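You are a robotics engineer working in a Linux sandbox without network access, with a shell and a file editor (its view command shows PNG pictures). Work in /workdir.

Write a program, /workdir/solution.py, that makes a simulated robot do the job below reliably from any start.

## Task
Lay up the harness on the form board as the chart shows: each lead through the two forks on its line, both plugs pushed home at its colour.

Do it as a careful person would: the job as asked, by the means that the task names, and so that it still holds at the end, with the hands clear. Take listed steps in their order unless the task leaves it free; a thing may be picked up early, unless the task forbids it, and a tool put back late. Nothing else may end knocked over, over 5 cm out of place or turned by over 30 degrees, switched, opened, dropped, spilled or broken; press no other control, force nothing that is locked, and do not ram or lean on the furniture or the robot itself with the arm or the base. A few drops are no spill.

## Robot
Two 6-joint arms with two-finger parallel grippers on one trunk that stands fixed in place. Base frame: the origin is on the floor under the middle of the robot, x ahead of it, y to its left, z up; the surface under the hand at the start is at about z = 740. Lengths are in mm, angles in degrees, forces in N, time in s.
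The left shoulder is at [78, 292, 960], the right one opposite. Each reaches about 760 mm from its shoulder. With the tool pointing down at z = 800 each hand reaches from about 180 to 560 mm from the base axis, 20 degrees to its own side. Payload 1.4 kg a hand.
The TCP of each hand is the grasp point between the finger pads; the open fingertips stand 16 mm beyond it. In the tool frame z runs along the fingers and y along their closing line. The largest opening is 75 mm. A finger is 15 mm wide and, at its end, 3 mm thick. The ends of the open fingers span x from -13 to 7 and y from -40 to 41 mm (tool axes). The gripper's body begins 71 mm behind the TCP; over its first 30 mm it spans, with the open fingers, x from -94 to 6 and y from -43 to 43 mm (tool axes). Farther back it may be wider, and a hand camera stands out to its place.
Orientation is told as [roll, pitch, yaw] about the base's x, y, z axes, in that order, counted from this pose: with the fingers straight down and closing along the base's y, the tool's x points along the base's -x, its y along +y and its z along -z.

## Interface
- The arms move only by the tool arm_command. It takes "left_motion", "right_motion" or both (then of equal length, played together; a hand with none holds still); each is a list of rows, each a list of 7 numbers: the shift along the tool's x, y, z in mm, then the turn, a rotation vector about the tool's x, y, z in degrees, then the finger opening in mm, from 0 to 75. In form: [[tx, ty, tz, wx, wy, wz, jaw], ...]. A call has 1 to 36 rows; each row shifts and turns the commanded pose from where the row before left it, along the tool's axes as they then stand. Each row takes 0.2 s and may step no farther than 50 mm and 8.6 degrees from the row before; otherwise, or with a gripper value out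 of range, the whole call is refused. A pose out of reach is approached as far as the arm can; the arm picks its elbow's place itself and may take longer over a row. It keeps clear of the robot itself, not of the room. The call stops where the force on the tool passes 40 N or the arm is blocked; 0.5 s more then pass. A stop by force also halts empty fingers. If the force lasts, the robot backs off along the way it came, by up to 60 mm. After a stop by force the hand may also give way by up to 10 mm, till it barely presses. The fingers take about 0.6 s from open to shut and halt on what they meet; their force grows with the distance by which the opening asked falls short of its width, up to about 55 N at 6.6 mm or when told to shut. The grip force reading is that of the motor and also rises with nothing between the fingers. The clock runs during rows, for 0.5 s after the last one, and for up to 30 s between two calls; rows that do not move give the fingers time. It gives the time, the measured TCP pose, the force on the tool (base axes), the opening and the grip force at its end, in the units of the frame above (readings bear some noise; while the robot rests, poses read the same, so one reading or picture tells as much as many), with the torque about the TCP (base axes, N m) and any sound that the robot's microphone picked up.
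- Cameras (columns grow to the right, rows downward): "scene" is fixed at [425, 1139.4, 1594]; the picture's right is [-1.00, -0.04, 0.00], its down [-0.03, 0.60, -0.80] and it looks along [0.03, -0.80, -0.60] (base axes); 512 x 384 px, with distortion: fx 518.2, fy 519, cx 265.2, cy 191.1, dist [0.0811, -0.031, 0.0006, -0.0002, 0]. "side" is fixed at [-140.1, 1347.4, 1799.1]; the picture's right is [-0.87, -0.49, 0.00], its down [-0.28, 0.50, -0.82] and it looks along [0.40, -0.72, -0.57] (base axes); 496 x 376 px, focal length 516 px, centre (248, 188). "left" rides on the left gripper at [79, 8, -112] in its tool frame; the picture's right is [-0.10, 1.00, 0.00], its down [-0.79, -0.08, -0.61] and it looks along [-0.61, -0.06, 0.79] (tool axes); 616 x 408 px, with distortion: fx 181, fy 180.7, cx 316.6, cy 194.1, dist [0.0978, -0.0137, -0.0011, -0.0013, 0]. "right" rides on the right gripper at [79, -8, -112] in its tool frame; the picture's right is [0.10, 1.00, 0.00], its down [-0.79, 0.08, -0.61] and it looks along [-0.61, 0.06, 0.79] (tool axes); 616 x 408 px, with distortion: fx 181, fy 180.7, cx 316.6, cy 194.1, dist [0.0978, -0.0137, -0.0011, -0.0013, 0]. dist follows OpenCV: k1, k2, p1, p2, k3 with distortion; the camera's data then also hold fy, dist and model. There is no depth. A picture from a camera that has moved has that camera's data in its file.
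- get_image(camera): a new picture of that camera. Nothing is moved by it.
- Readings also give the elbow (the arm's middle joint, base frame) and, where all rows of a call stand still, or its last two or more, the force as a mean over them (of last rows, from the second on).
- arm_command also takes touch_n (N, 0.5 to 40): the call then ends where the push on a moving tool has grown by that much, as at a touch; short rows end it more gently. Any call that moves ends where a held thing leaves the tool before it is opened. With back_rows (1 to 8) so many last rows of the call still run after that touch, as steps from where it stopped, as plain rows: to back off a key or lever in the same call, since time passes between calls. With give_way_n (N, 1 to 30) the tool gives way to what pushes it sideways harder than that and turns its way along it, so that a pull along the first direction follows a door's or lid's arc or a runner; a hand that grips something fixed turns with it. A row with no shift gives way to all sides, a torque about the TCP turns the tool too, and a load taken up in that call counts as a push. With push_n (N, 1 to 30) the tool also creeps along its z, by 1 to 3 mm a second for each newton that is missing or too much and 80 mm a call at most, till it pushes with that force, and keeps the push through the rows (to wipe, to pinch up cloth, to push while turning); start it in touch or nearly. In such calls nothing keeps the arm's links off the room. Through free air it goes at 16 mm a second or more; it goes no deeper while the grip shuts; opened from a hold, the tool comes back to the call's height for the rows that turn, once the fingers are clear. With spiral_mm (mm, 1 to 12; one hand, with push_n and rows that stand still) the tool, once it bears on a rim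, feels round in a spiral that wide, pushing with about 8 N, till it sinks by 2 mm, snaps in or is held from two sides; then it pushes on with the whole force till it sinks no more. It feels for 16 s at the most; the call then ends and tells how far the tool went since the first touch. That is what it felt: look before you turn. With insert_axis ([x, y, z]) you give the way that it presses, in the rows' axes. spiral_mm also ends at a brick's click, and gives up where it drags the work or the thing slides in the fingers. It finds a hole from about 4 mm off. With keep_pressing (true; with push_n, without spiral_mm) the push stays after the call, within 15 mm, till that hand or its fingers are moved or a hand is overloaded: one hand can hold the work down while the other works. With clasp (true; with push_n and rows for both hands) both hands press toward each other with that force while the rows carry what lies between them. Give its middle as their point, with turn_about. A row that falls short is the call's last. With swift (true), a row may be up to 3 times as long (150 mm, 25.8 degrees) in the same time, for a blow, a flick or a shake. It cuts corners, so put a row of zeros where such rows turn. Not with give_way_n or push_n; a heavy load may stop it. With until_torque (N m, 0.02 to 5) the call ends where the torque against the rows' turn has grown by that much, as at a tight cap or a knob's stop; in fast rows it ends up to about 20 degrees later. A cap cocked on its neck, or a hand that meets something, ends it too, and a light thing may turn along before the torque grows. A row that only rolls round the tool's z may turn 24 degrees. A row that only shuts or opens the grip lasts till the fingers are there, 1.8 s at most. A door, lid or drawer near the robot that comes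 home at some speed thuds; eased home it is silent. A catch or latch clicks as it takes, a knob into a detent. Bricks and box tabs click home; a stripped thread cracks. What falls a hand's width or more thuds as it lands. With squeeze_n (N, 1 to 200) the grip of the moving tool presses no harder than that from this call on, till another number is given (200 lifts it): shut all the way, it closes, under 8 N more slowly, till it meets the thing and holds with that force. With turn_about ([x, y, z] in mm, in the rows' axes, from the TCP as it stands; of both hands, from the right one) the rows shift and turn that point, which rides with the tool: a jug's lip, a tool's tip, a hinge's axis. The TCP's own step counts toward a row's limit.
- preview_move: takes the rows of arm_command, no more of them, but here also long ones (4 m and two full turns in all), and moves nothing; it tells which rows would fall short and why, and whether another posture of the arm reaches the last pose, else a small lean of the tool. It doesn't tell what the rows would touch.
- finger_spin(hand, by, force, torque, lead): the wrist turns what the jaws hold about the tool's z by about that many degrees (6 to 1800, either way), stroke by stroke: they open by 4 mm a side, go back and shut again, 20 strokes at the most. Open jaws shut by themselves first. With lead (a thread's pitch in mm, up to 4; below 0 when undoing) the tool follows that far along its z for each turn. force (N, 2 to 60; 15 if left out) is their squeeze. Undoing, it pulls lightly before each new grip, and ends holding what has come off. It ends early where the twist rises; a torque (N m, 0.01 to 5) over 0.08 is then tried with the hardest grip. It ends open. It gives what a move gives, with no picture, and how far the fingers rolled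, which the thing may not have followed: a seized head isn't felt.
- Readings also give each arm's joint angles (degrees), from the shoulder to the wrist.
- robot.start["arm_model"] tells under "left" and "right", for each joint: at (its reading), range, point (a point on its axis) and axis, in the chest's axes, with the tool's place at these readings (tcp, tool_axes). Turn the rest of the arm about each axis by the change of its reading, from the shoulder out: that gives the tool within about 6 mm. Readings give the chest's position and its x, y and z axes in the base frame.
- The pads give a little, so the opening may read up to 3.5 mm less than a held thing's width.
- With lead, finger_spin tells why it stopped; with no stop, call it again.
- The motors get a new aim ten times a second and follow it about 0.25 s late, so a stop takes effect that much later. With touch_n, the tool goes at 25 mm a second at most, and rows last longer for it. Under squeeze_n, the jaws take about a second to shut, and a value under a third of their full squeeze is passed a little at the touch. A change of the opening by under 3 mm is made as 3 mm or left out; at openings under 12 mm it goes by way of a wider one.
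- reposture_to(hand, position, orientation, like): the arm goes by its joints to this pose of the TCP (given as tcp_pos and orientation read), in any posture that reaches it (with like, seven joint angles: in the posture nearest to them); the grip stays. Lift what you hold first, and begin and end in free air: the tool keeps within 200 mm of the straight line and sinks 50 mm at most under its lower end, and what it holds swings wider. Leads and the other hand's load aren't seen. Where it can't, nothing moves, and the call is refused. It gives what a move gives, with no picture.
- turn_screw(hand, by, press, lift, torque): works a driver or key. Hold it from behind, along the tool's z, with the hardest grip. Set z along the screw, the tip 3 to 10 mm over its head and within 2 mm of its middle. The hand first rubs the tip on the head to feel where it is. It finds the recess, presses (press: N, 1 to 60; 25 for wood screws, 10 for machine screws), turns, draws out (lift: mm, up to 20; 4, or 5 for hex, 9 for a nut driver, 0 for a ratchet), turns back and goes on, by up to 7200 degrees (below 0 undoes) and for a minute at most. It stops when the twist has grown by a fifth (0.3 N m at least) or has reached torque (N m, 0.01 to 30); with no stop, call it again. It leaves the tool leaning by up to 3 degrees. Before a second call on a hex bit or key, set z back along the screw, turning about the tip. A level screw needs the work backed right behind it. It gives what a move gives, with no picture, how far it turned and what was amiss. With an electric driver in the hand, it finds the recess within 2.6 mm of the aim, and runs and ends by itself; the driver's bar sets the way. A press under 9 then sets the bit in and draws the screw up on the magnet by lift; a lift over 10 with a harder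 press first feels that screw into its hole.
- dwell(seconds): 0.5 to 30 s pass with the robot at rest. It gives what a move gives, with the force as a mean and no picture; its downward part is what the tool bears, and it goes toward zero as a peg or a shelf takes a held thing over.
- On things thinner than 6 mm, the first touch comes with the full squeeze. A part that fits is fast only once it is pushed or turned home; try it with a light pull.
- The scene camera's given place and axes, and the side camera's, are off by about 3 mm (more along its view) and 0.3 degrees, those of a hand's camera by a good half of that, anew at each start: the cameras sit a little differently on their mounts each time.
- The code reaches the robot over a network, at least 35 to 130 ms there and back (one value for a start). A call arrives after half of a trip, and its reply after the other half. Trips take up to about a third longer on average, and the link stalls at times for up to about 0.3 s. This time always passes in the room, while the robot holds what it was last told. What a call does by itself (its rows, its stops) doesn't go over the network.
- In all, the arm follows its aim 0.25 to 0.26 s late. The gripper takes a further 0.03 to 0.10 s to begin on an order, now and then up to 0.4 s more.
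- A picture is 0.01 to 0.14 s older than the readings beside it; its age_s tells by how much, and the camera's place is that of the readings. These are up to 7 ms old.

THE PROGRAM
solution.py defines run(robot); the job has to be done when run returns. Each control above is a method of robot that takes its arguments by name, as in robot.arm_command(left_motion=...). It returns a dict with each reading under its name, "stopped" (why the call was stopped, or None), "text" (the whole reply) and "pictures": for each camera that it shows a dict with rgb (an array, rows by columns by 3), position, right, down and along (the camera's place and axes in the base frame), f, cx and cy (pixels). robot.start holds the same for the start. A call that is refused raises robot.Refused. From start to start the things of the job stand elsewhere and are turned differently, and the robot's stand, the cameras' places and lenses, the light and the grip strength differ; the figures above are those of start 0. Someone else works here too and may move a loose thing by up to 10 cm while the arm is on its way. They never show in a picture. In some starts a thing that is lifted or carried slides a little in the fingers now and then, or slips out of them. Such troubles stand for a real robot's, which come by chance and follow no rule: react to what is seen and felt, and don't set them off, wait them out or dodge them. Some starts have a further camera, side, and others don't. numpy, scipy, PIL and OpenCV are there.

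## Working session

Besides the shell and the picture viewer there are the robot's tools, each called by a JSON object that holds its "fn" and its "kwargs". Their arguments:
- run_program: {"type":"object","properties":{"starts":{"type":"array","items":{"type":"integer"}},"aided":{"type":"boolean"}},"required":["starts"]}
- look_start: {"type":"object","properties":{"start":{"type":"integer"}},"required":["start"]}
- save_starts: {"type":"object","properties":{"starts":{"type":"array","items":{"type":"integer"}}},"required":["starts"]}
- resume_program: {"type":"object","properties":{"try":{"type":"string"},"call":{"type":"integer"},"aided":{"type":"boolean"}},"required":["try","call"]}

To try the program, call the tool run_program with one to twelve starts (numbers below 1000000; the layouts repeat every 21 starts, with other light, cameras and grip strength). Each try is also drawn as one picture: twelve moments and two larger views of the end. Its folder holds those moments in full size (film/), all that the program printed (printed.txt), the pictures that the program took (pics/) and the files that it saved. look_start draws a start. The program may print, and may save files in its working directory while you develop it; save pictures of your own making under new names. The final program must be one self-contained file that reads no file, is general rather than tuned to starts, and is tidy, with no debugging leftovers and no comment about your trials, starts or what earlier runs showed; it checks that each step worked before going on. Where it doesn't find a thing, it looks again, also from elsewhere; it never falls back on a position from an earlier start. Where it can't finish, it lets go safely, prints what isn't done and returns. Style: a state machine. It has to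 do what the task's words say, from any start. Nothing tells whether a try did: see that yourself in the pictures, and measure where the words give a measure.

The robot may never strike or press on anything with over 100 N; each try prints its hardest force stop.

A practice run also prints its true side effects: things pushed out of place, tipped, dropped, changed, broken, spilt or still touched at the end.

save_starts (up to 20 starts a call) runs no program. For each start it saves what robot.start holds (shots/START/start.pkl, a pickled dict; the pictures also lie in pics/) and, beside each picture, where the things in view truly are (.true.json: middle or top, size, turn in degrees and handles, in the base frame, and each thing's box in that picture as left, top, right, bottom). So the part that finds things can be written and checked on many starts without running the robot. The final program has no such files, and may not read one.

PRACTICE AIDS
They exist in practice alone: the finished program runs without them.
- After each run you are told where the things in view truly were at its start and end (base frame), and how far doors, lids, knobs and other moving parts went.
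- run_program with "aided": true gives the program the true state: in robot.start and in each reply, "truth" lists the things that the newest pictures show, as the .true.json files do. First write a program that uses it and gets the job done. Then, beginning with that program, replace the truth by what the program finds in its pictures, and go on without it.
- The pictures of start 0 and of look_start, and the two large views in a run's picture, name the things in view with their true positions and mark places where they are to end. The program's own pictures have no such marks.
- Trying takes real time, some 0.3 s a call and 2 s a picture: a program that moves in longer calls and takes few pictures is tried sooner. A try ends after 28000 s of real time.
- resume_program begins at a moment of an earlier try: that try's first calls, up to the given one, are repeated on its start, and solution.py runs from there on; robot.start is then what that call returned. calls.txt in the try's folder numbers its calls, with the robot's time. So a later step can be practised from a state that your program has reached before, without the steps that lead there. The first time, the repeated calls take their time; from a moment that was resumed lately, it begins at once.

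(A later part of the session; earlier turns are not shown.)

```bash
cd /workdir; cat src/f_*.py src/g_*.py
```

```text
# ---------------------------------------------------------------- finding the board and the plugs

TABLE_HEIGHT = 740.0


def plan_grid(x_range, y_range, z, cell):
    xs, ys = np.arange(*x_range, cell), np.arange(*y_range, cell)
    return np.stack(np.broadcast_arrays(xs[:, None], ys[None], z), -1).astype(float)


def find_board(view):
    """The board's pose as a view shows it; None where it doesn't show."""
    cell, half = 4.0, (65, 95)
    grid = plan_grid((100, 1000), (-800, 800), TABLE_HEIGHT + BOARD_THICKNESS, cell)
    pixels = view.project(grid)
    plan = np.where(view.open_at(pixels), np.minimum(sample(view.maps["white"], pixels), 0.8), 0.3).astype(np.float32)
    local = plan_grid(*[(-h * cell, (h + 0.5) * cell) for h in half], 0, cell)
    guesses = []
    for yaw in range(-24, 25, 3):
        beyond = (np.abs(local @ turn(yaw * Z))[..., :2] - BOARD_HALF).max(-1)
        inside, outside = (beyond < 0) & (beyond > -30), (beyond > 0) & (beyond < 24)
        pattern = (inside / inside.sum() - outside / outside.sum()).astype(np.float32)
        scores = cv2.matchTemplate(plan, pattern, cv2.TM_CCORR)
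        for i, j in np.argwhere(scores >= cv2.dilate(scores, np.ones((9, 9), np.uint8))):
            guesses.append((scores[i, j], pose(grid[i + half[0], j + half[1]], turn(yaw * Z))))
    best, board = 0.4, None
    for _, guess in sorted(guesses, key=lambda g: -g[0])[:6]:
        for along in (0, -25, 25, -50, 50, -75, 75):
            start = guess @ pose(along * Y)
            state, _, fitting, shown = view.fit_board(np.eye(4), inv(start) @ view.camera, (12, 12, 5, 0.3, 0.3, 2),
                                                      spans=(5, 4, 3, 2.5, 2))
            if fitting >= 100 and fitting > best * shown:
                best, board = fitting / shown, start @ inv(nudged(np.eye(4), state))
        if best > 0.5:
            break
    trace("board", None, round(best, 2))
    return board


def rest_height(points):
    """Height of the surface (board frame) under points: the board or the table."""
    return np.where(np.all(np.abs(points[..., :2]) < BOARD_HALF, -1), 0.0, -BOARD_THICKNESS)


def plug_probes():
    """Points in a lying plug's frame that should show its colour, and points around it that should not."""
    inside = [(x, y, z) for x in (-7, 0, 7) for y in (-11, -4, 4, 11) for z in (-3, 6)]
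    inside += [(x, y, 1) for x in (-4, 4) for y in (17, 23)] * 3 + [(0, y, -3) for y in (-28, -34, -40)]
    outside = [(x, y, 0) for x in (-17, 17) for y in (-12, -4, 4, 12)] + [(x, 32, 0) for x in (-6, 0, 6)]
    outside += [(x, y, 0) for x in (-1, 1) for x, y in ((13 * x, 23), (9 * x, -21), (9 * x, -27))] + [(0, -19, 0)] * 2
    return np.array(inside, float), np.array(outside, float)


PROBES_INSIDE, PROBES_OUTSIDE = plug_probes()


def find_plugs(view, board, colour):
    """Plugs of a colour that lie on the table or the board: pairs of a worth up to 1 and a pose, best first."""
    cell = 2.5
    grid = plan_grid((-230, 380), (-700, 700), 0, cell)
    grid[..., 2] = rest_height(grid) + BODY_HALF[2]
    pixels = view.project(apply(board, grid))
    plan = sample(view.purity(colour), pixels) * view.open_at(pixels, 1)
    bulk, around = cv2.blur(plan, (7, 7)), cv2.blur(plan, (33, 33))
    peaks = (bulk > 0.5) & (around < 0.45) & (bulk + 1e-3 >= cv2.dilate(bulk, np.ones((9, 9), np.uint8)))
    count, _, _, middles = cv2.connectedComponentsWithStats(cv2.dilate(peaks.astype(np.uint8), np.ones((3, 3), np.uint8)))
    eye, found = apply(inv(board), view.camera[:3, 3]), []
    turns = np.array([turn(yaw * Z) for yaw in range(0, 360, 10)])
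    shifts = plan_grid((-12, 13), (-12, 13), 0, 3).reshape(-1, 3)
    ring = 42 * turns[::2, :, 0] - BODY_HALF[2] * Z
    for j, i in np.round(middles[1:count]).astype(int):
        middle = grid[i, j]
        if ray_hits_boxes(middle, (eye - middle)[None], HOUSINGS + [[2.0], [-2.0]], 1)[0]:
            continue
        on_paper = np.mean(sample(view.maps["white"], view.project(apply(board, middle + ring))) > 0.45) > 0.4
        if on_paper and np.any(np.abs(middle[:2]) > BOARD_HALF + 25):
            continue
        worth = 0
        for probes, sign in ((PROBES_INSIDE, 1), (PROBES_OUTSIDE, -1)):
            points = middle + shifts[:, None, None] + np.einsum("tij,pj->tpi", turns, probes)
            worth = worth + sign * sample(view.purity(colour), view.project(apply(board, points))).mean(-1)
        s, t = np.unravel_index(worth.argmax(), worth.shape)
        place = middle + shifts[s]
        place[2] = rest_height(place) + BODY_HALF[2]
        found.append((float(worth[s, t]), board @ pose(place, turns[t])))
    kept = []
    for worth, plug in sorted(found, key=lambda f: -f[0]):
        if worth > 0.4 and all(norm(plug[:3, 3] - other[:3, 3]) > 30 for _, other in kept):
            kept.append((worth, plug))
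    return kept


def likeliest_plugs(sightings, known, length):
    """The loose plugs of a lead that several views agree on best, beside its known plugs; None while in doubt."""
    votes = []
    for _, plug in sorted(itertools.chain(*sightings), key=lambda f: -f[0]):
        others = known + [p for _, p in votes]
        if all(norm(plug[:3, 3] - other[:3, 3]) > 30 for other in others):
            near = [max((w for w, p in found if norm(p[:3, 3] - plug[:3, 3]) < 22), default=0) for found in sightings]
            votes.append((sum(max(0, worth - 0.5) for worth in near), plug))
    choices = []
    for chosen in itertools.combinations([vote for vote in votes if vote[0] > 0.25], 2 - len(known)):
        a, b = known + [plug for _, plug in chosen]
        if norm(a[:3, 3] - b[:3, 3]) < length + 35:
            choices.append((sum(vote for vote, _ in chosen), [plug for _, plug in chosen]))
    return max(choices, key=lambda choice: choice[0])[1] if choices else None


def misses_fork(views, board, colour, fork):
    """Whether several views agree that a lead passes a fork elsewhere than between its prongs."""
    places = plan_grid((-70, 71), (2, 80), 0, 2.0)[..., [0, 2, 1]].reshape(-1, 3)
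    ways = unit([(x, 1, z) for x in (-1.2, -0.8, -0.4, 0, 0.4, 0.8, 1.2) for z in (-0.4, 0, 0.4)])
    worth = 0
    for side in (-1, 1):
        points = apply(board, np.r_[fork, 0] + places[:, None, None] + side * ways[:, None] * np.arange(0, 16, 4.0)[:, None])
        total, count = 0, 0
        for view in views:
            pixels = view.project(points)
            seen = view.open_at(pixels)
            total, count = total + np.sum(seen * sample(view.purity(colour), pixels), -1), count + np.sum(seen, -1)
        worth = worth + (total / np.maximum(count, 10)).max(1) / 2
    inside = (np.abs(places[:, 0]) < FORK_HALF_GAP) & (places[:, 2] < FORK_HEIGHT - 10)
    trace("fork", None, colour[0], *[f"{worth[m].max():.2f}@{places[m][worth[m].argmax(), 0]:.0f},{places[m][worth[m].argmax(), 2]:.0f}" for m in (inside, ~inside)])
    return worth[~inside].max() > max(0.5, worth[inside].max() + 0.05)


def best_way(worth):
    """The row, for each column, of the unbroken way across a map that gathers the most worth."""
    totals = [worth[:, 0]]
    for column in worth.T[1:]:
        before = np.pad(totals[-1], 1, constant_values=-np.inf)
        totals.append(column + np.max([before[:-2] - 0.1, before[1:-1], before[2:] - 0.1], 0))
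    rows = [int(totals[-1].argmax())]
    for total in totals[-2::-1]:
        near = np.clip(rows[-1] + np.array([0, -1, 1]), 0, len(total) - 1)
        rows.append(near[np.argmax(total[near] - (0, 0.1, 0.1))])
    return np.array(rows[::-1])


def laying_order(views, board):
    """The colours in the order in which their loose leads come free: those in front first, upper before lower."""
    grid = plan_grid((-230, 300), (-560, 560), 3 - BOARD_THICKNESS, 1.5)
    points, nearest = apply(board, grid), np.where(np.all(np.abs(grid[..., :2]) < BOARD_HALF + 5, -1), 0, 450.0)
    plans = np.zeros((len(COLOURS), *nearest.shape))
    for view in views:
        pixels, far = view.project(points), norm(points - view.camera[:3, 3])
        better = view.open_at(pixels) & (far < nearest)
        plans[:, better] = [sample(view.purity(colour), pixels[better]) for colour in COLOURS]
        nearest[better] = far[better]
    ranks = {}
    for colour, own in zip(COLOURS, plans):
        others = np.clip(2 * (plans.sum(0) - own) - 1, 0, 1)
        way = best_way(own - others), np.arange(own.shape[1])
        ranks[colour] = own[way] @ grid[way][:, 0] > 0, round(others[way].sum())
        trace("rank", None, colour, round(own[way].sum() * 1.5), round(others[way].sum(), 1))
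    return sorted(COLOURS, key=ranks.get)


# ---------------------------------------------------------------- handling one plug

LOOSE, HELD, HOME, SEATED = "lying loose", "held", "home and held", "in its socket and let go"
# How far a plug may be off its guess, along and about its own axes.
GRIPPED_SPREAD, HELD_SPREAD = (2, 3, 0.7, 2, 3, 6), (0.5, 1.5, 0.25, 4, 1, 3)
SLID_SPREAD, SEATED_SPREAD = (1.5, 5, 1.5, 14, 10, 6), (0.5, 5, 0.3, 1.5, 0.7, 1)
WIDE_SPANS = (14, 11, 8, 6, 4, 3, 2.5, 2.5)
# How deep the nose is when it has reached the latch, and is home.
AT_LATCH, AT_HOME = 4.5, 9.8
RAKE_PRESS = 18.0
TOUCH_FORCE, FEED_FORCES, HOME_FORCES = 2.0, (7, 9, 11, 13), (28, 33, 38, 43)


class End:
    """One end of a lead with the hand that works it."""

    def __init__(self, rig, colour, index):
        self.rig, self.colour, self.index, self.arm = rig, colour, index, rig.arms[index]
        self.socket = rig.board @ socket_poses(colour)[index]
        self.mouth, self.stops = self.socket @ pose(BODY_HALF[1] * Y), (self.socket, self.before_socket(18))
        self.state, self.lying, self.hold, self.berth = LOOSE, None, None, None
        self.grip, self.square, self.misses = None, False, 0

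    def before_socket(self, gap):
        return self.socket @ pose([0, -NOSE_LENGTH - gap, 0])

    def tool_for(self, plug):
        return plug @ inv(self.hold)

    def eased(self, plug, most=60):
        """The tool's pose that carries the plug there, rolled about the lead no more than reach and room ask for."""
        tools = {roll: self.tool_for(plug @ pose(rotation=turn(roll * Y))) for roll in range(-most, most + 1, 5)}
        return tools[max(tools, key=lambda roll: min(room(self.arm, self.rig.board, tools[roll]), 12) - 0.1 * abs(roll))]

    @property
    def plug(self):
        return self.lying if self.state == LOOSE else self.arm.tool @ self.hold if self.state == HELD else self.socket

    def rest_level(self):
        board = self.rig.board
        lying = board[2, 3] + rest_height(apply(inv(board), self.lying[:3, 3])) + BODY_HALF[2]
        return lying if self.state == LOOSE else self.socket[2, 3]

    def sight(self, reach=150):
        """Finds the lying plug anew, within reach of where it was; tells whether it is there."""
        view, board = self.rig.look(self.arm), self.rig.board
        spread = (5, 5, 0.5 + 1.5 * view.doubt, 1, 1, 8)
        plug, share = view.fit_plug(board, self.colour, self.lying, spread)
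        if share < 0.8:
            guesses = [p for _, p in find_plugs(view, board, self.colour) if norm(p[:3, 3] - self.lying[:3, 3]) < reach]
            fits = [view.fit_plug(board, self.colour, p, spread) for p in guesses[:4]]
            plug, share = max(fits + [(plug, share)], key=lambda f: f[1])
        trace("sight", self, view, plug, share, view.doubt)
        plug = self.arm.tool @ inv(view.tool) @ plug
        self.lying = facing(plug[:3, 3], plug[:3, 1]) if share > 0.55 else None
        return share > 0.55

    def rake_path(self):
        """Tool poses that set the fingertips on the lying plug's far side and draw it nearer; none if out of reach."""
        arm, board, top = self.arm, self.rig.board, self.lying[:3, 3].copy()
        way, top[2] = unit((arm.chain.base - top) * (1, 1, 0)), self.rest_level() + BODY_HALF[2] + 2
        starts = [fingering(arm, board, top - beyond * way) for beyond in (12, 8, 4, 0)]
        path = [tool for tool in starts if tool is not None][:1]
        for point in top + np.arange(15, 100, 15)[:, None] * way:
            tool = fingering(arm, board, point - 8 * way)
            if not path or tool is None or np.all(np.abs(apply(inv(board), point)[:2]) < BOARD_HALF + 38):
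                break
            path.append(tool)
        return path if len(path) > 1 else []

    def rake(self):
        """Draws a plug that lies far off nearer, under the shut fingers' tips, and sees where it has got to."""
        rig, arm = self.rig, self.arm
        arm.jaw = 0
        for height in (60, 18):
            path = self.rake_path()
            if not (path and rig.travel(arm, shifted(path[0], height * Z)) and self.sight()):
                return
        path = self.rake_path()
        if path and rig.move({arm: shifted(path[0], 14 * Z)}, stride=6):
            pressed = [{arm: shifted(tool, -RAKE_PRESS * Z)} for tool in path]
            rig.move(*pressed, {arm: shifted(path[-1], 12 * Z)}, stride=6, touching=True)
            self.lying = shifted(self.lying, apply(path[-1], FINGERTIP * Z) - apply(path[0], FINGERTIP * Z))
            rig.move({arm: shifted(path[-1], 55 * Z)}, stride=20)
            self.sight()

    def pick(self, grip, square):
        """Takes the plug by its boot; tells whether the hand holds it. Breaks off if the plug has moved.

        The fingers come down behind the plug's body and close up to it. Where the hand leans, the lower one leads,
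        so that the upper can't ride onto the body, and slides along the table till it is under the boot.
        A square grip is one that serves for the socket."""
        rig, arm, planned = self.rig, self.arm, self.lying
        slant, outward = abs(grip[0, 2]), np.sign(grip[0, 2]) * X
        askew = pose(BOOT, turn(-11 * grip[0, 2] * Z)) @ pose(-BOOT)
        short, under, ahead = -9 * slant ** 2, max(0, 10 * slant - 4), 5 + 4 * slant
        press = -4 - 6 * slant - 14 * max(0, slant - 0.5) if self.state == LOOSE else 0

        def tool(forth, out, height):
            return {arm: self.lying @ pose(forth * Y + out * outward + height * Z) @ askew @ grip}

        def way_to(forth, out):
            return (tool(forth, out, 0)[arm] - arm.tool)[:3, 3] * (1, 1, 0)

        arm.jaw = 17
        for height in (70, 20)[int(norm((arm.tool - tool(-7, short, 40)[arm])[:3, 3]) < 40):]:
            if not (rig.travel(arm, tool(-7, short, height)[arm]) and self.sight()):
                return False
            change = step_between(planned, self.lying)
            if norm(change[:3]) > 25 or abs(change[5]) > 12:
                return False
        for _ in range(3):
            if norm(way_to(-7, short)) > 2 and not rig.move(tool(-7, short, 15), stride=6):
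                return False
        if norm(way_to(-7, short)) > 6 or not rig.move(tool(-7, short, 2), stride=5):
            return False
        trace("low", self, step_between(tool(-7, short, 2)[arm], arm.tool)[:3] @ self.lying[:3, :3])
        arm.jaw = 12.5
        shifts = way_to(-7, short / 4) + slant * Z, (ahead + 6) * self.lying[:3, 1]
        rig.shift_joints(arm, *[arm.joint_step(np.r_[shift, 0, 0, 0], FINGERTIP * Z) for shift in shifts])
        rig.move(tool(ahead, short / 4, press), tool(ahead, under, press - 4 * slant), stride=2.5, touching=True)
        rig.set_jaws({arm: 0})
        self.lying = self.lying @ askew
        if self.measure_grip(grip, slant) and (self.sits_square() or not square):
            self.state, self.grip, self.square = HELD, grip, square
        else:
            self.let_go()
        return self.state == HELD

    def measure_grip(self, grip, slant):
        """Finds how the plug sits in the fingers that have just shut; tells whether they hold its boot."""
        view = self.rig.look(self.arm, loaded=True)
        shift = apply(view.tool @ inv(grip), BOOT) - apply(self.lying, BOOT)
        guess = shifted(self.lying, np.r_[shift[:2], 0.5 + self.rest_level() - self.lying[2, 3]])
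        spread = GRIPPED_SPREAD + np.array([0, 0, view.doubt, 4 * slant, 10 * slant, 0])
        plug, share = view.fit_plug(self.rig.board, self.colour, guess, spread, BOOT, WIDE_SPANS)
        self.hold = inv(view.tool) @ plug
        trace("shut", self, view, plug, share, self.arm.force)
        return share > 0.5 and 4 < self.arm.width < 8.5 and apply(self.hold, BOOT)[2] < FINGERTIP + 1

    def sits_square(self):
        """Whether the fingers hold the whole boot, well inside their tips."""
        boot = apply(self.hold, BOOT)
        return self.arm.width > 6.1 and boot[0] < 5.5 and boot[2] < FINGERTIP - 1.5

    def follow(self, view):
        """Follows the plug's slipping in the fingers; tells whether it is still there."""
        guess, board = view.tool @ self.hold, self.rig.board
        plug, share = view.fit_plug(board, self.colour, guess, HELD_SPREAD, BOOT)
        if share < 0.7:
            slid, better = view.fit_plug(board, self.colour, guess, SLID_SPREAD, BOOT, WIDE_SPANS)
            if better > share + 0.15:
                plug, share = slid, better
        if share > 0.55:
            self.hold = inv(view.tool) @ plug
        self.share = share  # trace
        return share > 0.3 and self.arm.width > 1.5

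    def check_hold(self):
        view = self.rig.look(self.arm)
        if not self.follow(view):
            self.state, self.lying = LOOSE, None
        trace("hold", self, view, view.tool @ self.hold, self.share)
        return self.state == HELD

    def let_go(self):
        """Opens the fingers a little and draws them up and away from the plug."""
        self.rig.set_jaws({self.arm: 16})
        tool = self.arm.tool
        clear = shifted(tool, -14 * tool[:3, 2] - 3 * tool[:3, 0] + 4 * Z)
        self.rig.move({self.arm: clear}, {self.arm: shifted(clear, 35 * Z)}, stride=12, touching=True)

    def watch(self, loaded=True):
        """Notes where the nose's tip and the boot stand from the socket's mouth, and how deep the nose is in it.

        A picture tells least along its line of sight; so the depth is read where that line meets the socket's axis."""
        view = self.rig.look(self.arm, loaded)
        self.follow(view)
        self.nose, self.boot = apply(inv(self.mouth) @ view.tool @ self.hold, [NOSE_TIP, BOOT])
        sight = self.nose - apply(inv(self.mouth), view.camera[:3, 3])
        self.unsure = unit(sight * (1, 0, 1))
        nearest = self.nose - sight * (self.nose @ self.unsure) / (sight @ self.unsure)
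        self.depth = nearest[1] if norm(nearest[::2]) < 1.7 and norm(nearest - self.nose) < 10 else -np.inf
        trace("nose", self, view, view.tool @ self.hold, self.share, self.nose, max(self.depth, -9.9), self.boot, apply(self.hold, BOOT), self.arm.width)

    def sits_home(self):
        """Looks from above, and in doubt once more from elsewhere, whether the plug sits all the way in its socket."""
        for shift in (45 * Z, 55 * Z + 20 * self.arm.outward):
            self.rig.travel(self.arm, shifted(self.socket @ self.grip, shift))
            view = self.rig.look(self.arm)
            plug, share = view.fit_plug(self.rig.board, self.colour, self.socket, SEATED_SPREAD)
            trace("seated", self, view, plug, share, (inv(self.socket) @ plug)[1, 3] + NOSE_LENGTH)
            if share > 0.55 and (inv(self.socket) @ plug)[1, 3] + NOSE_LENGTH > AT_HOME:
                return True
        return False

    def change(self, shift=(0, 0, 0), force=0.0, roll=0.0):
        """The change of the joints that shifts the nose (socket's axes), adds to its push and rolls it."""
        arm, axes, nose = self.arm, self.socket[:3, :3], apply(self.hold, NOSE_TIP)
        return arm.joint_step(np.r_[axes @ shift, roll * axes[:, 1]], nose) + arm.yield_to(force * axes[:, 1], nose)

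    def work(self, *changes, loaded=True):
        done = self.rig.shift_joints(self.arm, *changes)
        self.watch(loaded)
        return done

    def caught(self):
        return self.depth + self.nose[1] > 1.6

    def find_mouth(self):
        """Sets the nose lightly on the socket's face and sweeps it, along the line of sight, till its chamfer catches."""
        self.rig.move({self.arm: self.tool_for(self.before_socket(8))}, stride=6)
        self.watch(loaded=False)
        for _ in range(3):
            if norm(self.nose[::2]) > 2.5 or self.nose[1] < -9:
                self.work(self.change(-self.nose - 5 * Y), loaded=False)
        for count in range(8):
            along = self.nose @ self.unsure
            aside, way = self.nose * (1, 0, 1) - along * self.unsure, -1 if along > 2.5 else 1
            start, end = -way * max(4, abs(along)), way * min(7 + count, 10)
            changes = [self.change((start - along) * self.unsure - aside),
                       self.change((max(0, -self.nose[1]) + (count > 0)) * Y, TOUCH_FORCE * (count == 0))]
            if norm(aside) < 3.5:
                changes += [self.change((end - start) / 3 * self.unsure)] * 3 + [self.change((2 * way - end) * self.unsure)]
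            trace("sweep", self)
            if not self.work(*changes):
                return False
            if self.caught():
                return True
        return False

    def feed(self):
        """Keeps the boot in line and rolls the caught nose to and fro till it slides in up to the latch."""
        for count, more in enumerate(np.diff([TOUCH_FORCE, *FEED_FORCES])):
            if self.depth >= AT_LATCH or not self.caught():
                break
            roll = 5 + 2 * count
            trace("work", self)
            self.work(self.change(1.5 * Y - self.boot * (1, 0, 1), more),
                      *[self.change(roll=share * roll) for share in (1, -2, 1)])
        return self.depth >= AT_LATCH

    def push_home(self):
        """Gives the fed plug short, ever firmer pushes; tells whether it has snapped home."""
        arm = self.arm
        for force in HOME_FORCES:
            rest, push = arm.q + arm.sag + self.change(6 * Y - self.boot * (1, 0, 1)), self.change(force=1)
            forces = [*np.arange(12, force, 5), force, force, force, *np.arange(force - 6, 2, -6), 2, 2]
            self.rig.play({arm: [arm.command_for(rest + f * push) for f in forces]})
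            trace("push", self, force, "snap" * self.rig.snapped or "-", self.arm.force)
            self.watch()
            if self.rig.snapped or self.depth < AT_LATCH:
                break
        return self.rig.snapped

    def withdraw(self):
        """Takes the push off the plug and draws it straight back till it is clear of the socket."""
        self.work(self.arm.q + self.arm.sag - self.arm.aim, self.change(-(max(self.nose[1], 0) + 12) * Y))
        for _ in range(8):
            if self.nose[1] > -5:
                self.work(self.change(-4 * Y, -2), *[self.change(roll=roll) for roll in (3, -6, 3)])
        return self.nose[1] <= -5

    def unplug(self):
        """Draws a plug that is home, and still in the fingers, out of its socket."""
        self.state = HELD
        self.watch()
        self.withdraw()

    def take_back(self):
        """Grips a plug that was left in its socket again and draws it out. One that isn't there counts as loose."""
        for _ in range(3):
            self.lying = self.socket
            if self.pick(self.grip, True):
                self.unplug()
            elif self.lying is None:
                self.state = LOOSE
            if self.state != SEATED:
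                break

    def insert(self):
        """Takes the plug from before its socket home, or back again; tells whether it is home."""
        self.rig.snapped = False
        if self.find_mouth() and self.feed() and self.push_home():
            self.state = HOME
        else:
            self.withdraw()
        return self.state == HOME
```

```bash
cd /workdir; cat src/h_*.py dev/trace.py
```

```text
# ---------------------------------------------------------------- the job, as a state machine

# How far before the board's middle a lead is laid out, and how far apart the hands keep.
LANE, HAND_GAP = 145.0, 250.0
STEPS_PER_LEAD = 36


class Setback(Exception):
    """A carrying move was stopped, or a plug is no longer held."""


class Job:
    """Each state is a method that does its step, checks it and returns the next state."""

    def __init__(self, robot):
        self.rig = Rig(robot)
        self.leads, self.waiting, self.routed, self.done = {}, [], set(), set()
        self.colour, self.ends, self.steps = None, [], 0

    def run(self):
        state = self.find_the_board
        while state:
            trace("STATE", None, state.__name__, self.colour)
            self.steps += 1
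            try:
                state = state()
            except (Setback, self.rig.robot.Refused):
                state = self.take_stock
            if self.steps > STEPS_PER_LEAD and state != self.next_lead:
                state, self.steps = self.give_up_lead, 0

    # ---- helpers

    def those(self, state):
        return [end for end in self.ends if end.state == state]

    def carry(self, *stages, stride):
        if not self.rig.move(*stages, stride=stride):
            raise Setback

    def check_holds(self):
        if not all([end.check_hold() for end in self.those(HELD)]):
            raise Setback

    def lane_spot(self, end, out):
        """Where a plug lies in front of the board, so far out to its hand's side."""
        middle = np.array([self.rig.board[0, 3] - LANE, 0, TABLE_HEIGHT + BODY_HALF[2]])
        return facing(middle + out * end.arm.outward, end.arm.outward)

    def put_down(self, spots):
        """Lowers the held plugs to their spots and lets go of those that want a better grip."""
        self.carry({end.arm: end.eased(shifted(spot, 16 * Z), 25) for end, spot in spots.items()}, stride=20)
        for end, spot in spots.items():
            if not end.square:
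                self.carry({end.arm: end.eased(shifted(spot, 1.5 * Z), 25)}, stride=6)
                end.let_go()
                end.state, end.lying, end.misses = LOOSE, spot, 0

    def aloft(self):
        """How high over the board the lower of the held plugs is."""
        return min(end.plug[2, 3] for end in self.those(HELD)) - self.rig.board[2, 3]

    def lookouts(self):
        """Pairs of poses from which the hands survey the table on both sides of the board."""
        for x, y, lean in ((400, 330, 0), (540, 380, 25), (520, 230, 25), (420, 500, 0), (540, 500, 30)):
            yield {arm: pose(np.array([x, 0, 930]) + y * arm.outward,
                             turn(-lean * Y) @ turn(-90 * arm.outward[1] * Z) @ DOWN) for arm in self.rig.arms}

    # ---- states

    def find_the_board(self):
        rig = self.rig
        views = {name: View(rig.robot.start["pictures"][name]) for name in rig.fixed}
        for lookout in (*self.lookouts(), None):
            boards = {name: find_board(view) for name, view in views.items()}
            found = [board for board in boards.values() if board is not None]
            if found or not lookout:
                break
            rig.move(lookout)
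            views = {name: rig.picture(name) for name in rig.fixed}
        if not found:
            return self.finish
        x, y = np.mean([board[:2, 3] for board in found], 0)
        yaw = np.mean([turn_of(board[:3, :3])[2] for board in found])
        rig.board = pose((x, y, TABLE_HEIGHT + BOARD_THICKNESS), turn(yaw * Z))
        for name, board in boards.items():
            if board is not None:
                rig.fixed[name] = rig.board @ inv(board) @ views[name].camera
        return self.calibrate

    def calibrate(self):
        """Finds how each camera sits on its hand, by the fingertips, and each arm's error, by the board."""
        rig = self.rig
        views, tips = {arm: [] for arm in rig.arms}, {}
        for count, (x, y) in enumerate(((-150, 150), (-110, 175), (-135, 200), (-95, 155), (-165, 185))):
            rig.move({arm: rig.board @ pose(np.array([x, 0, 125]) + y * arm.outward, turn(-15 * Y) @ DOWN)
                      for arm in rig.arms})
            for arm in rig.arms:
                views[arm].append(rig.shoot(arm))
                tips[arm] = fingertips(views[arm], arm.mount, WIDEST)
            if count > 0 and all(tip is not None for tip in tips.values()):
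                break
        for arm in rig.arms:
            if tips[arm] is not None:
                arm.mount = shifted(arm.mount, np.clip(TIPS_SEEN - tips[arm], -7, 7))
            for view in views[arm]:
                rig.place(arm, view)
            trace("tips", None, tips[arm], [view.counts for view in views[arm]])
        return self.survey

    def survey(self):
        """Looks along both sides of the board to see in which order the leads come free.

        Each lead has a second turn, in which it is checked once more or tried again."""
        rig, views = self.rig, []
        for x, y in ((-130, 120), (-130, -120), (130, -120), (130, 120)):
            points = {arm: apply(rig.board, (x, y, 110) + 170 * arm.outward) for arm in rig.arms}
            rig.move({arm: reaching(arm, within_reach(arm, point)) for arm, point in points.items()})
            views += [rig.look(arm) for arm in rig.arms]
        rig.move(next(self.lookouts()))
        self.waiting = 2 * laying_order(views, rig.board)
        self.leads = {colour: [End(rig, colour, index) for index in (0, 1)] for colour in COLOURS}
        return self.next_lead

    def next_lead(self):
        if not self.waiting:
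            return self.finish
        self.colour, self.steps = self.waiting.pop(0), 0
        self.ends = self.leads[self.colour]
        for end in self.ends:
            end.lying, end.misses = None, 0
        return self.inspect_plugs if self.those(SEATED) else self.locate

    def locate(self):
        """Looks for the loose plugs whose places aren't known, from more and more places."""
        rig = self.rig
        missing = [end for end in self.those(LOOSE) if end.lying is None]
        if not missing:
            return self.pick
        known = [end.plug for end in self.ends if end not in missing]
        free = [end.arm for end in self.those(LOOSE)]
        sightings = []
        for lookout in (None, *self.lookouts()):
            if lookout:
                for arm in free:
                    rig.travel(arm, lookout[arm])
            for view in [rig.overview(name) for name in rig.fixed] + [rig.look(arm) for arm in free]:
                sightings.append(find_plugs(view, rig.board, self.colour))
            plugs = likeliest_plugs(sightings, known, LEAD_LENGTH[self.colour])
            if plugs:
                for end, plug in zip(missing, sorted(plugs, key=lambda p: -p[1, 3])):
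                    end.lying = plug
                    trace("found", end, plug[:3, 3], turn_of(plug[:3, :3])[2].round())
                return self.pick
        return self.hoist if self.those(HELD) else self.give_up_lead

    def pick(self):
        """Takes the loose plugs, each in its hand; with a square grip where there is room for one.

        If neither hand can take its plug, they try each other's."""
        board, (first, second) = self.rig.board, self.ends
        for end in self.those(LOOSE)[::-1]:
            if self.those(HELD) and first.plug[1, 3] - second.plug[1, 3] < HAND_GAP:
                break
            square = plan_grip(end.arm, board, end.lying, end.stops)
            plan = square or plan_grip(end.arm, board, end.lying)
            trace("plan", end, bool(square), plan and (round(plan[0]), rt(plan[1])))
            end.berth = end.lying if square else None
            if plan and end.misses < 4 and not end.pick(plan[1], bool(square)):
                end.misses += 1
                return self.pick if end.lying is not None else self.locate
        if self.those(HELD):
            return self.hoist if self.those(LOOSE) else self.lift
        self.rig.park(*self.rig.arms)
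        first.lying, second.lying, first.misses, second.misses = second.lying, first.lying, 2, 2
        return self.pick

    def hoist(self):
        """Lifts the lead by its one held plug till it hangs free, and pays it out in front of the board."""
        (held,), (free,) = self.those(HELD), self.those(LOOSE)
        rig, arm, length = self.rig, held.arm, LEAD_LENGTH[self.colour]
        rig.park(free.arm)
        start = arm.tool[:3, 3] + 90 * Z
        foot = start - length / 2 * arm.outward if free.lying is None else free.lying[:3, 3]
        hanging, clear = TABLE_HEIGHT + length - 10, TABLE_HEIGHT + length + 90
        over = within_reach(arm, np.r_[foot[:2], hanging])
        landing = self.lane_spot(held, 130 - length / 2)[:3, 3] * (1, 1, 0) + 15 * X
        rise = [start + (over - start) * (1 - np.cos(a), 1 - np.cos(a), np.sin(a)) for a in np.radians((25, 50, 70, 90))]
        self.carry({arm: shifted(arm.tool, 40 * Z)}, *[{arm: reaching(arm, point)} for point in rise], stride=18)
        trace("hang", held)
        self.carry(*[{arm: reaching(arm, point)} for point in (within_reach(arm, np.r_[over[:2], clear]), landing + clear * Z)], stride=10)
        trace("hang", held)
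        self.check_holds()
        spot = self.lane_spot(held, 100 + length / 2)
        touch, low = landing + hanging * Z, spot[:3, 3] + 120 * Z
        self.carry(*[{arm: reaching(arm, touch + (low - touch) * share)} for share in np.linspace(0, 1, 6)], stride=14)
        self.check_holds()
        free.lying, free.misses = None, 0
        self.put_down({held: spot})
        return self.locate

    def lift(self):
        """Raises both plugs till the lead between them hangs above the forks."""
        span = norm((self.ends[0].plug - self.ends[1].plug)[:2, 3])
        sag = np.sqrt(max(0, LEAD_LENGTH[self.colour] ** 2 - span ** 2)) / 2
        height = self.rig.board[2, 3] + np.clip(sag + 30, 135, 260)
        self.routed.discard(self.colour)
        self.carry({end.arm: shifted(end.arm.tool, 30 * Z) for end in self.ends},
                   {end.arm: end.eased(shifted(end.plug, (height - end.plug[2, 3]) * Z)) for end in self.ends}, stride=20)
        self.check_holds()
        for end in self.ends:
            end.square = end.square and end.sits_square()
        return self.lay if all(end.square for end in self.ends) else self.set_down

    def set_down(self):
        """Lays the lead out where its plugs can be gripped squarely: back where it lay, or in front of the board."""
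        length, spots = LEAD_LENGTH[self.colour], {end: end.berth for end in self.ends}
        first, second = spots.values()
        if first is None or second is None or abs(norm((first - second)[:3, 3]) - length + 20) > 30:
            spots = {end: self.lane_spot(end, length / 2 - 10) for end in self.ends}
        self.carry({end.arm: end.eased(shifted(spots[end], (self.aloft() + 5) * Z)) for end in self.ends}, stride=25)
        self.check_holds()
        self.put_down(spots)
        return self.pick

    def lay(self):
        """Lowers the lead, held by both plugs, into its two forks, and brings the first plug before its socket.

        The second plug swings round its fork at full stretch, so that no slack drapes over another socket."""
        board, (first, second) = self.rig.board, self.ends
        places = {end: board @ laying_poses(self.colour)[end.index] for end in self.ends}

        def over(height):
            return {end.arm: end.eased(shifted(places[end], height * Z)) for end in self.ends}

        self.carry(over(max(85, self.aloft() - 50)), over(85), stride=25)
        self.check_holds()
        self.carry(over(75), over(0), stride=12)
        fork = apply(board, np.r_[FORKS[LINES[self.colour][1]], 0])
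        laid, way = (places[second][:3, 3] - fork) * (1, 1, 0), unit((second.socket[:3, 3] - fork) * (1, 1, 0))

        def stretched(length, way):
            return second.eased(facing(fork + length * way + 58 * Z, way))

        used = norm(apply(inv(board), first.socket[:3, 3])[:2] - FORKS[0]) + norm(FORKS[1] - FORKS[0]) + 15
        self.carry({second.arm: stretched(norm(laid) + 4, unit(unit(laid) + way))}, {second.arm: stretched(norm(laid) + 4, way)},
                   {first.arm: first.tool_for(shifted(first.before_socket(18), 22 * Z)),
                    second.arm: stretched(LEAD_LENGTH[self.colour] - used, way)}, stride=10)
        return self.plug_in

    def plug_in(self):
        """Brings the next held plug before its socket and pushes it home."""
        end = self.those(HELD)[0]
        self.carry({end.arm: end.tool_for(shifted(end.before_socket(18), (22, 32)[end.index] * Z))},
                   {end.arm: end.tool_for(end.before_socket(18))}, stride=10)
        for _ in range(3):
            if not end.check_hold():
                break
            if end.insert():
                return self.plug_in if self.those(HELD) else self.release
        end.square = False
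        return self.take_stock

    def release(self):
        for end in self.those(HOME):
            end.let_go()
            end.state = SEATED
        return self.inspect_plugs

    def inspect_plugs(self):
        """Looks whether both plugs sit home; one that doesn't is drawn out and plugged in anew."""
        faulty = [end for end in self.ends if end.state != SEATED or not end.sits_home()]
        if not faulty:
            return self.next_lead if self.colour in self.done else self.inspect_forks
        self.done.discard(self.colour)
        for end in faulty:
            if end.state == SEATED:
                end.take_back()
        return self.plug_in if all(end.state == HELD for end in faulty) else self.take_stock

    def inspect_forks(self):
        """Looks from several places whether the lead runs through both its forks."""
        rig, arm, views = self.rig, self.rig.arms[0], []
        if self.colour not in self.routed:
            rig.park(rig.arms[1])
            for x, y in ((-60, 90), (30, 90), (45, -40), (-55, -40)):
                rig.travel(arm, reaching(arm, apply(rig.board, (x, y, 100))))
                views.append(rig.look(arm))
                trace("survey", self.ends[0], views[-1], self.ends[0].socket, 0.0)
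            rig.park(arm)
            if any([misses_fork(views, rig.board, self.colour, fork) for fork in FORKS[[0, LINES[self.colour][1]]]]):
                return self.take_stock
        self.routed.add(self.colour)
        self.done.add(self.colour)
        return self.next_lead

    def take_stock(self):
        """After a setback, sees what the hands still hold, frees the plugs from their sockets and starts afresh."""
        for end in self.those(HOME):
            end.unplug()
        for end in self.those(HELD):
            end.check_hold()
        for end in self.those(LOOSE):
            end.let_go()
        for end in self.those(SEATED):
            end.take_back()
        return self.give_up_lead if self.those(SEATED) else self.locate if self.those(LOOSE) else self.lift

    def give_up_lead(self):
        """Lets go of the lead; what hangs free of the board is laid down in front of it first."""
        if self.those(HELD) and self.aloft() > 70:
            for end in self.ends:
                end.square = False
            with contextlib.suppress(Setback):
                self.put_down({end: self.lane_spot(end, LEAD_LENGTH[self.colour] / 2 - 10) for end in self.those(HELD)})
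        for end in self.those(HELD) + self.those(HOME):
            end.let_go()
            end.state = SEATED if end.state == HOME else LOOSE
        self.rig.park(*self.rig.arms)
        return self.next_lead

    def finish(self):
        if self.leads:
            self.rig.park(*self.rig.arms)
        for colour in COLOURS:
            if colour not in self.done:
                print(f"Not done: the {colour} lead.")


def run(robot):
    Job(robot).run()
import pickle,time
np.set_printoptions(precision=1,suppress=True,linewidth=200)
SPY=None
VAR={}
class Spy:
    def __init__(s,robot):
        global SPY; SPY=s
        s.robot=robot; s.start=robot.start; s.Refused=robot.Refused; s.log=[]; s.truth=robot.start.get('truth'); s.n=0; s.t0=time.time(); s.ev=[]; s.lines=[]
    def __getattr__(s,name):
        f=getattr(s.robot,name)
        def g(**kw):
            r=f(**kw); s.n+=1
            if r.get('truth'): s.truth=r['truth']
            s.log.append((name,kw,{k:v for k,v in r.items() if k!='pictures'}))
            if name!='get_image' and name!='preview_move':
                ex=[l for l in r['text'].split('\n') if l.split(':')[0] not in r and 'joints allow' not in l]
                ex+=[f'{k}: {v}' for k,v in r.items() if 'reach' in k]
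                if r['stopped'] or ex or r.get('heard') not in (None,'snap'): say('   #',s.n,r['stopped'],[x[:150] for x in ex],r.get('heard'))
            return r
        return g
    def dump(s): open('trace.txt','w').write('\n'.join(s.lines)+'\n'); pickle.dump(s.log,open('log.pkl','wb')); pickle.dump(s.ev,open('ev.pkl','wb')); print('real',round(time.time()-s.t0))
    def plug(s,col,near):
        if not s.truth: return None
        T=s.truth['things'] if isinstance(s.truth,dict) else s.truth
        T=[t for t in T if t['name']==col+' plug']
        return min(T,key=lambda t:norm(np.array(t['centre'])-near)) if T else None
def tplug(t):
    R=turn(t['yaw']*Z); return pose(np.array(t['centre'])+[0,0,.5]-2*R[:,1],R)
R0=np.array([[0,1,0],[1,0,0],[0,0,-1.]])
def rt(G): return f"{np.degrees(np.arctan2(G[0,2],-G[2,2])):.0f}/{np.degrees(np.arcsin(G[1,2])):.0f}"
def trace(tag,e,*a):
    name=e.colour[0]+'AB'[e.index] if hasattr(e,'index') else ''
    if tag=='settle': SPY.lines.append(f'{SPY.n} ~ {a[0]}'); return
    if a and isinstance(a[0],View):
        v,p,s=a[:3]; t=SPY.plug(e.colour,p[:3,3]); H=inv(v.tool)@p
        SPY.ev.append((SPY.n,tag,e.colour,e.index,v.camera,v.tool,p,s,t,e.rig.board))
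        d=''
        off=e.rig.board[:3,3]-[530,50*round(e.rig.board[1,3]/50),752]; TB=pose(e.rig.board[:3,3]-off); p=TB@inv(e.rig.board)@p
        if t: d=f"err {apply(p,[0,2,0])-t['centre']} y{(np.degrees(np.arctan2(-p[0,1],p[1,1]))-t['yaw']+180)%360-180:.0f} p{180-np.degrees(np.arccos(p[2,1]))-t['tilt']:.0f}"
        if t and tag=='nose':
            ax=turn(t['yaw']*Z)@turn((t['tilt']-90)*X)@Y; d+=f" TRUE {apply(inv(TB@inv(e.rig.board)@e.socket),t['centre']+24*ax)-14*Y} p{t['tilt']-90}"
        h=f"boot {apply(H,BOOT)} {turn_of(H[:3,:3]@R0)} w {e.arm.width}" if tag in('shut','hold') else ''
        say(SPY.n,tag,name,v.counts,f'{s:.2f}',h,d,*[round(float(x),1) if isinstance(x,float) else x for x in a[3:]])
    else: say(SPY.n,tag,name,*a)
def say(*a): SPY.lines.append(' '.join(map(str,a)))
def note(*a): say(*a); print(*a)
```

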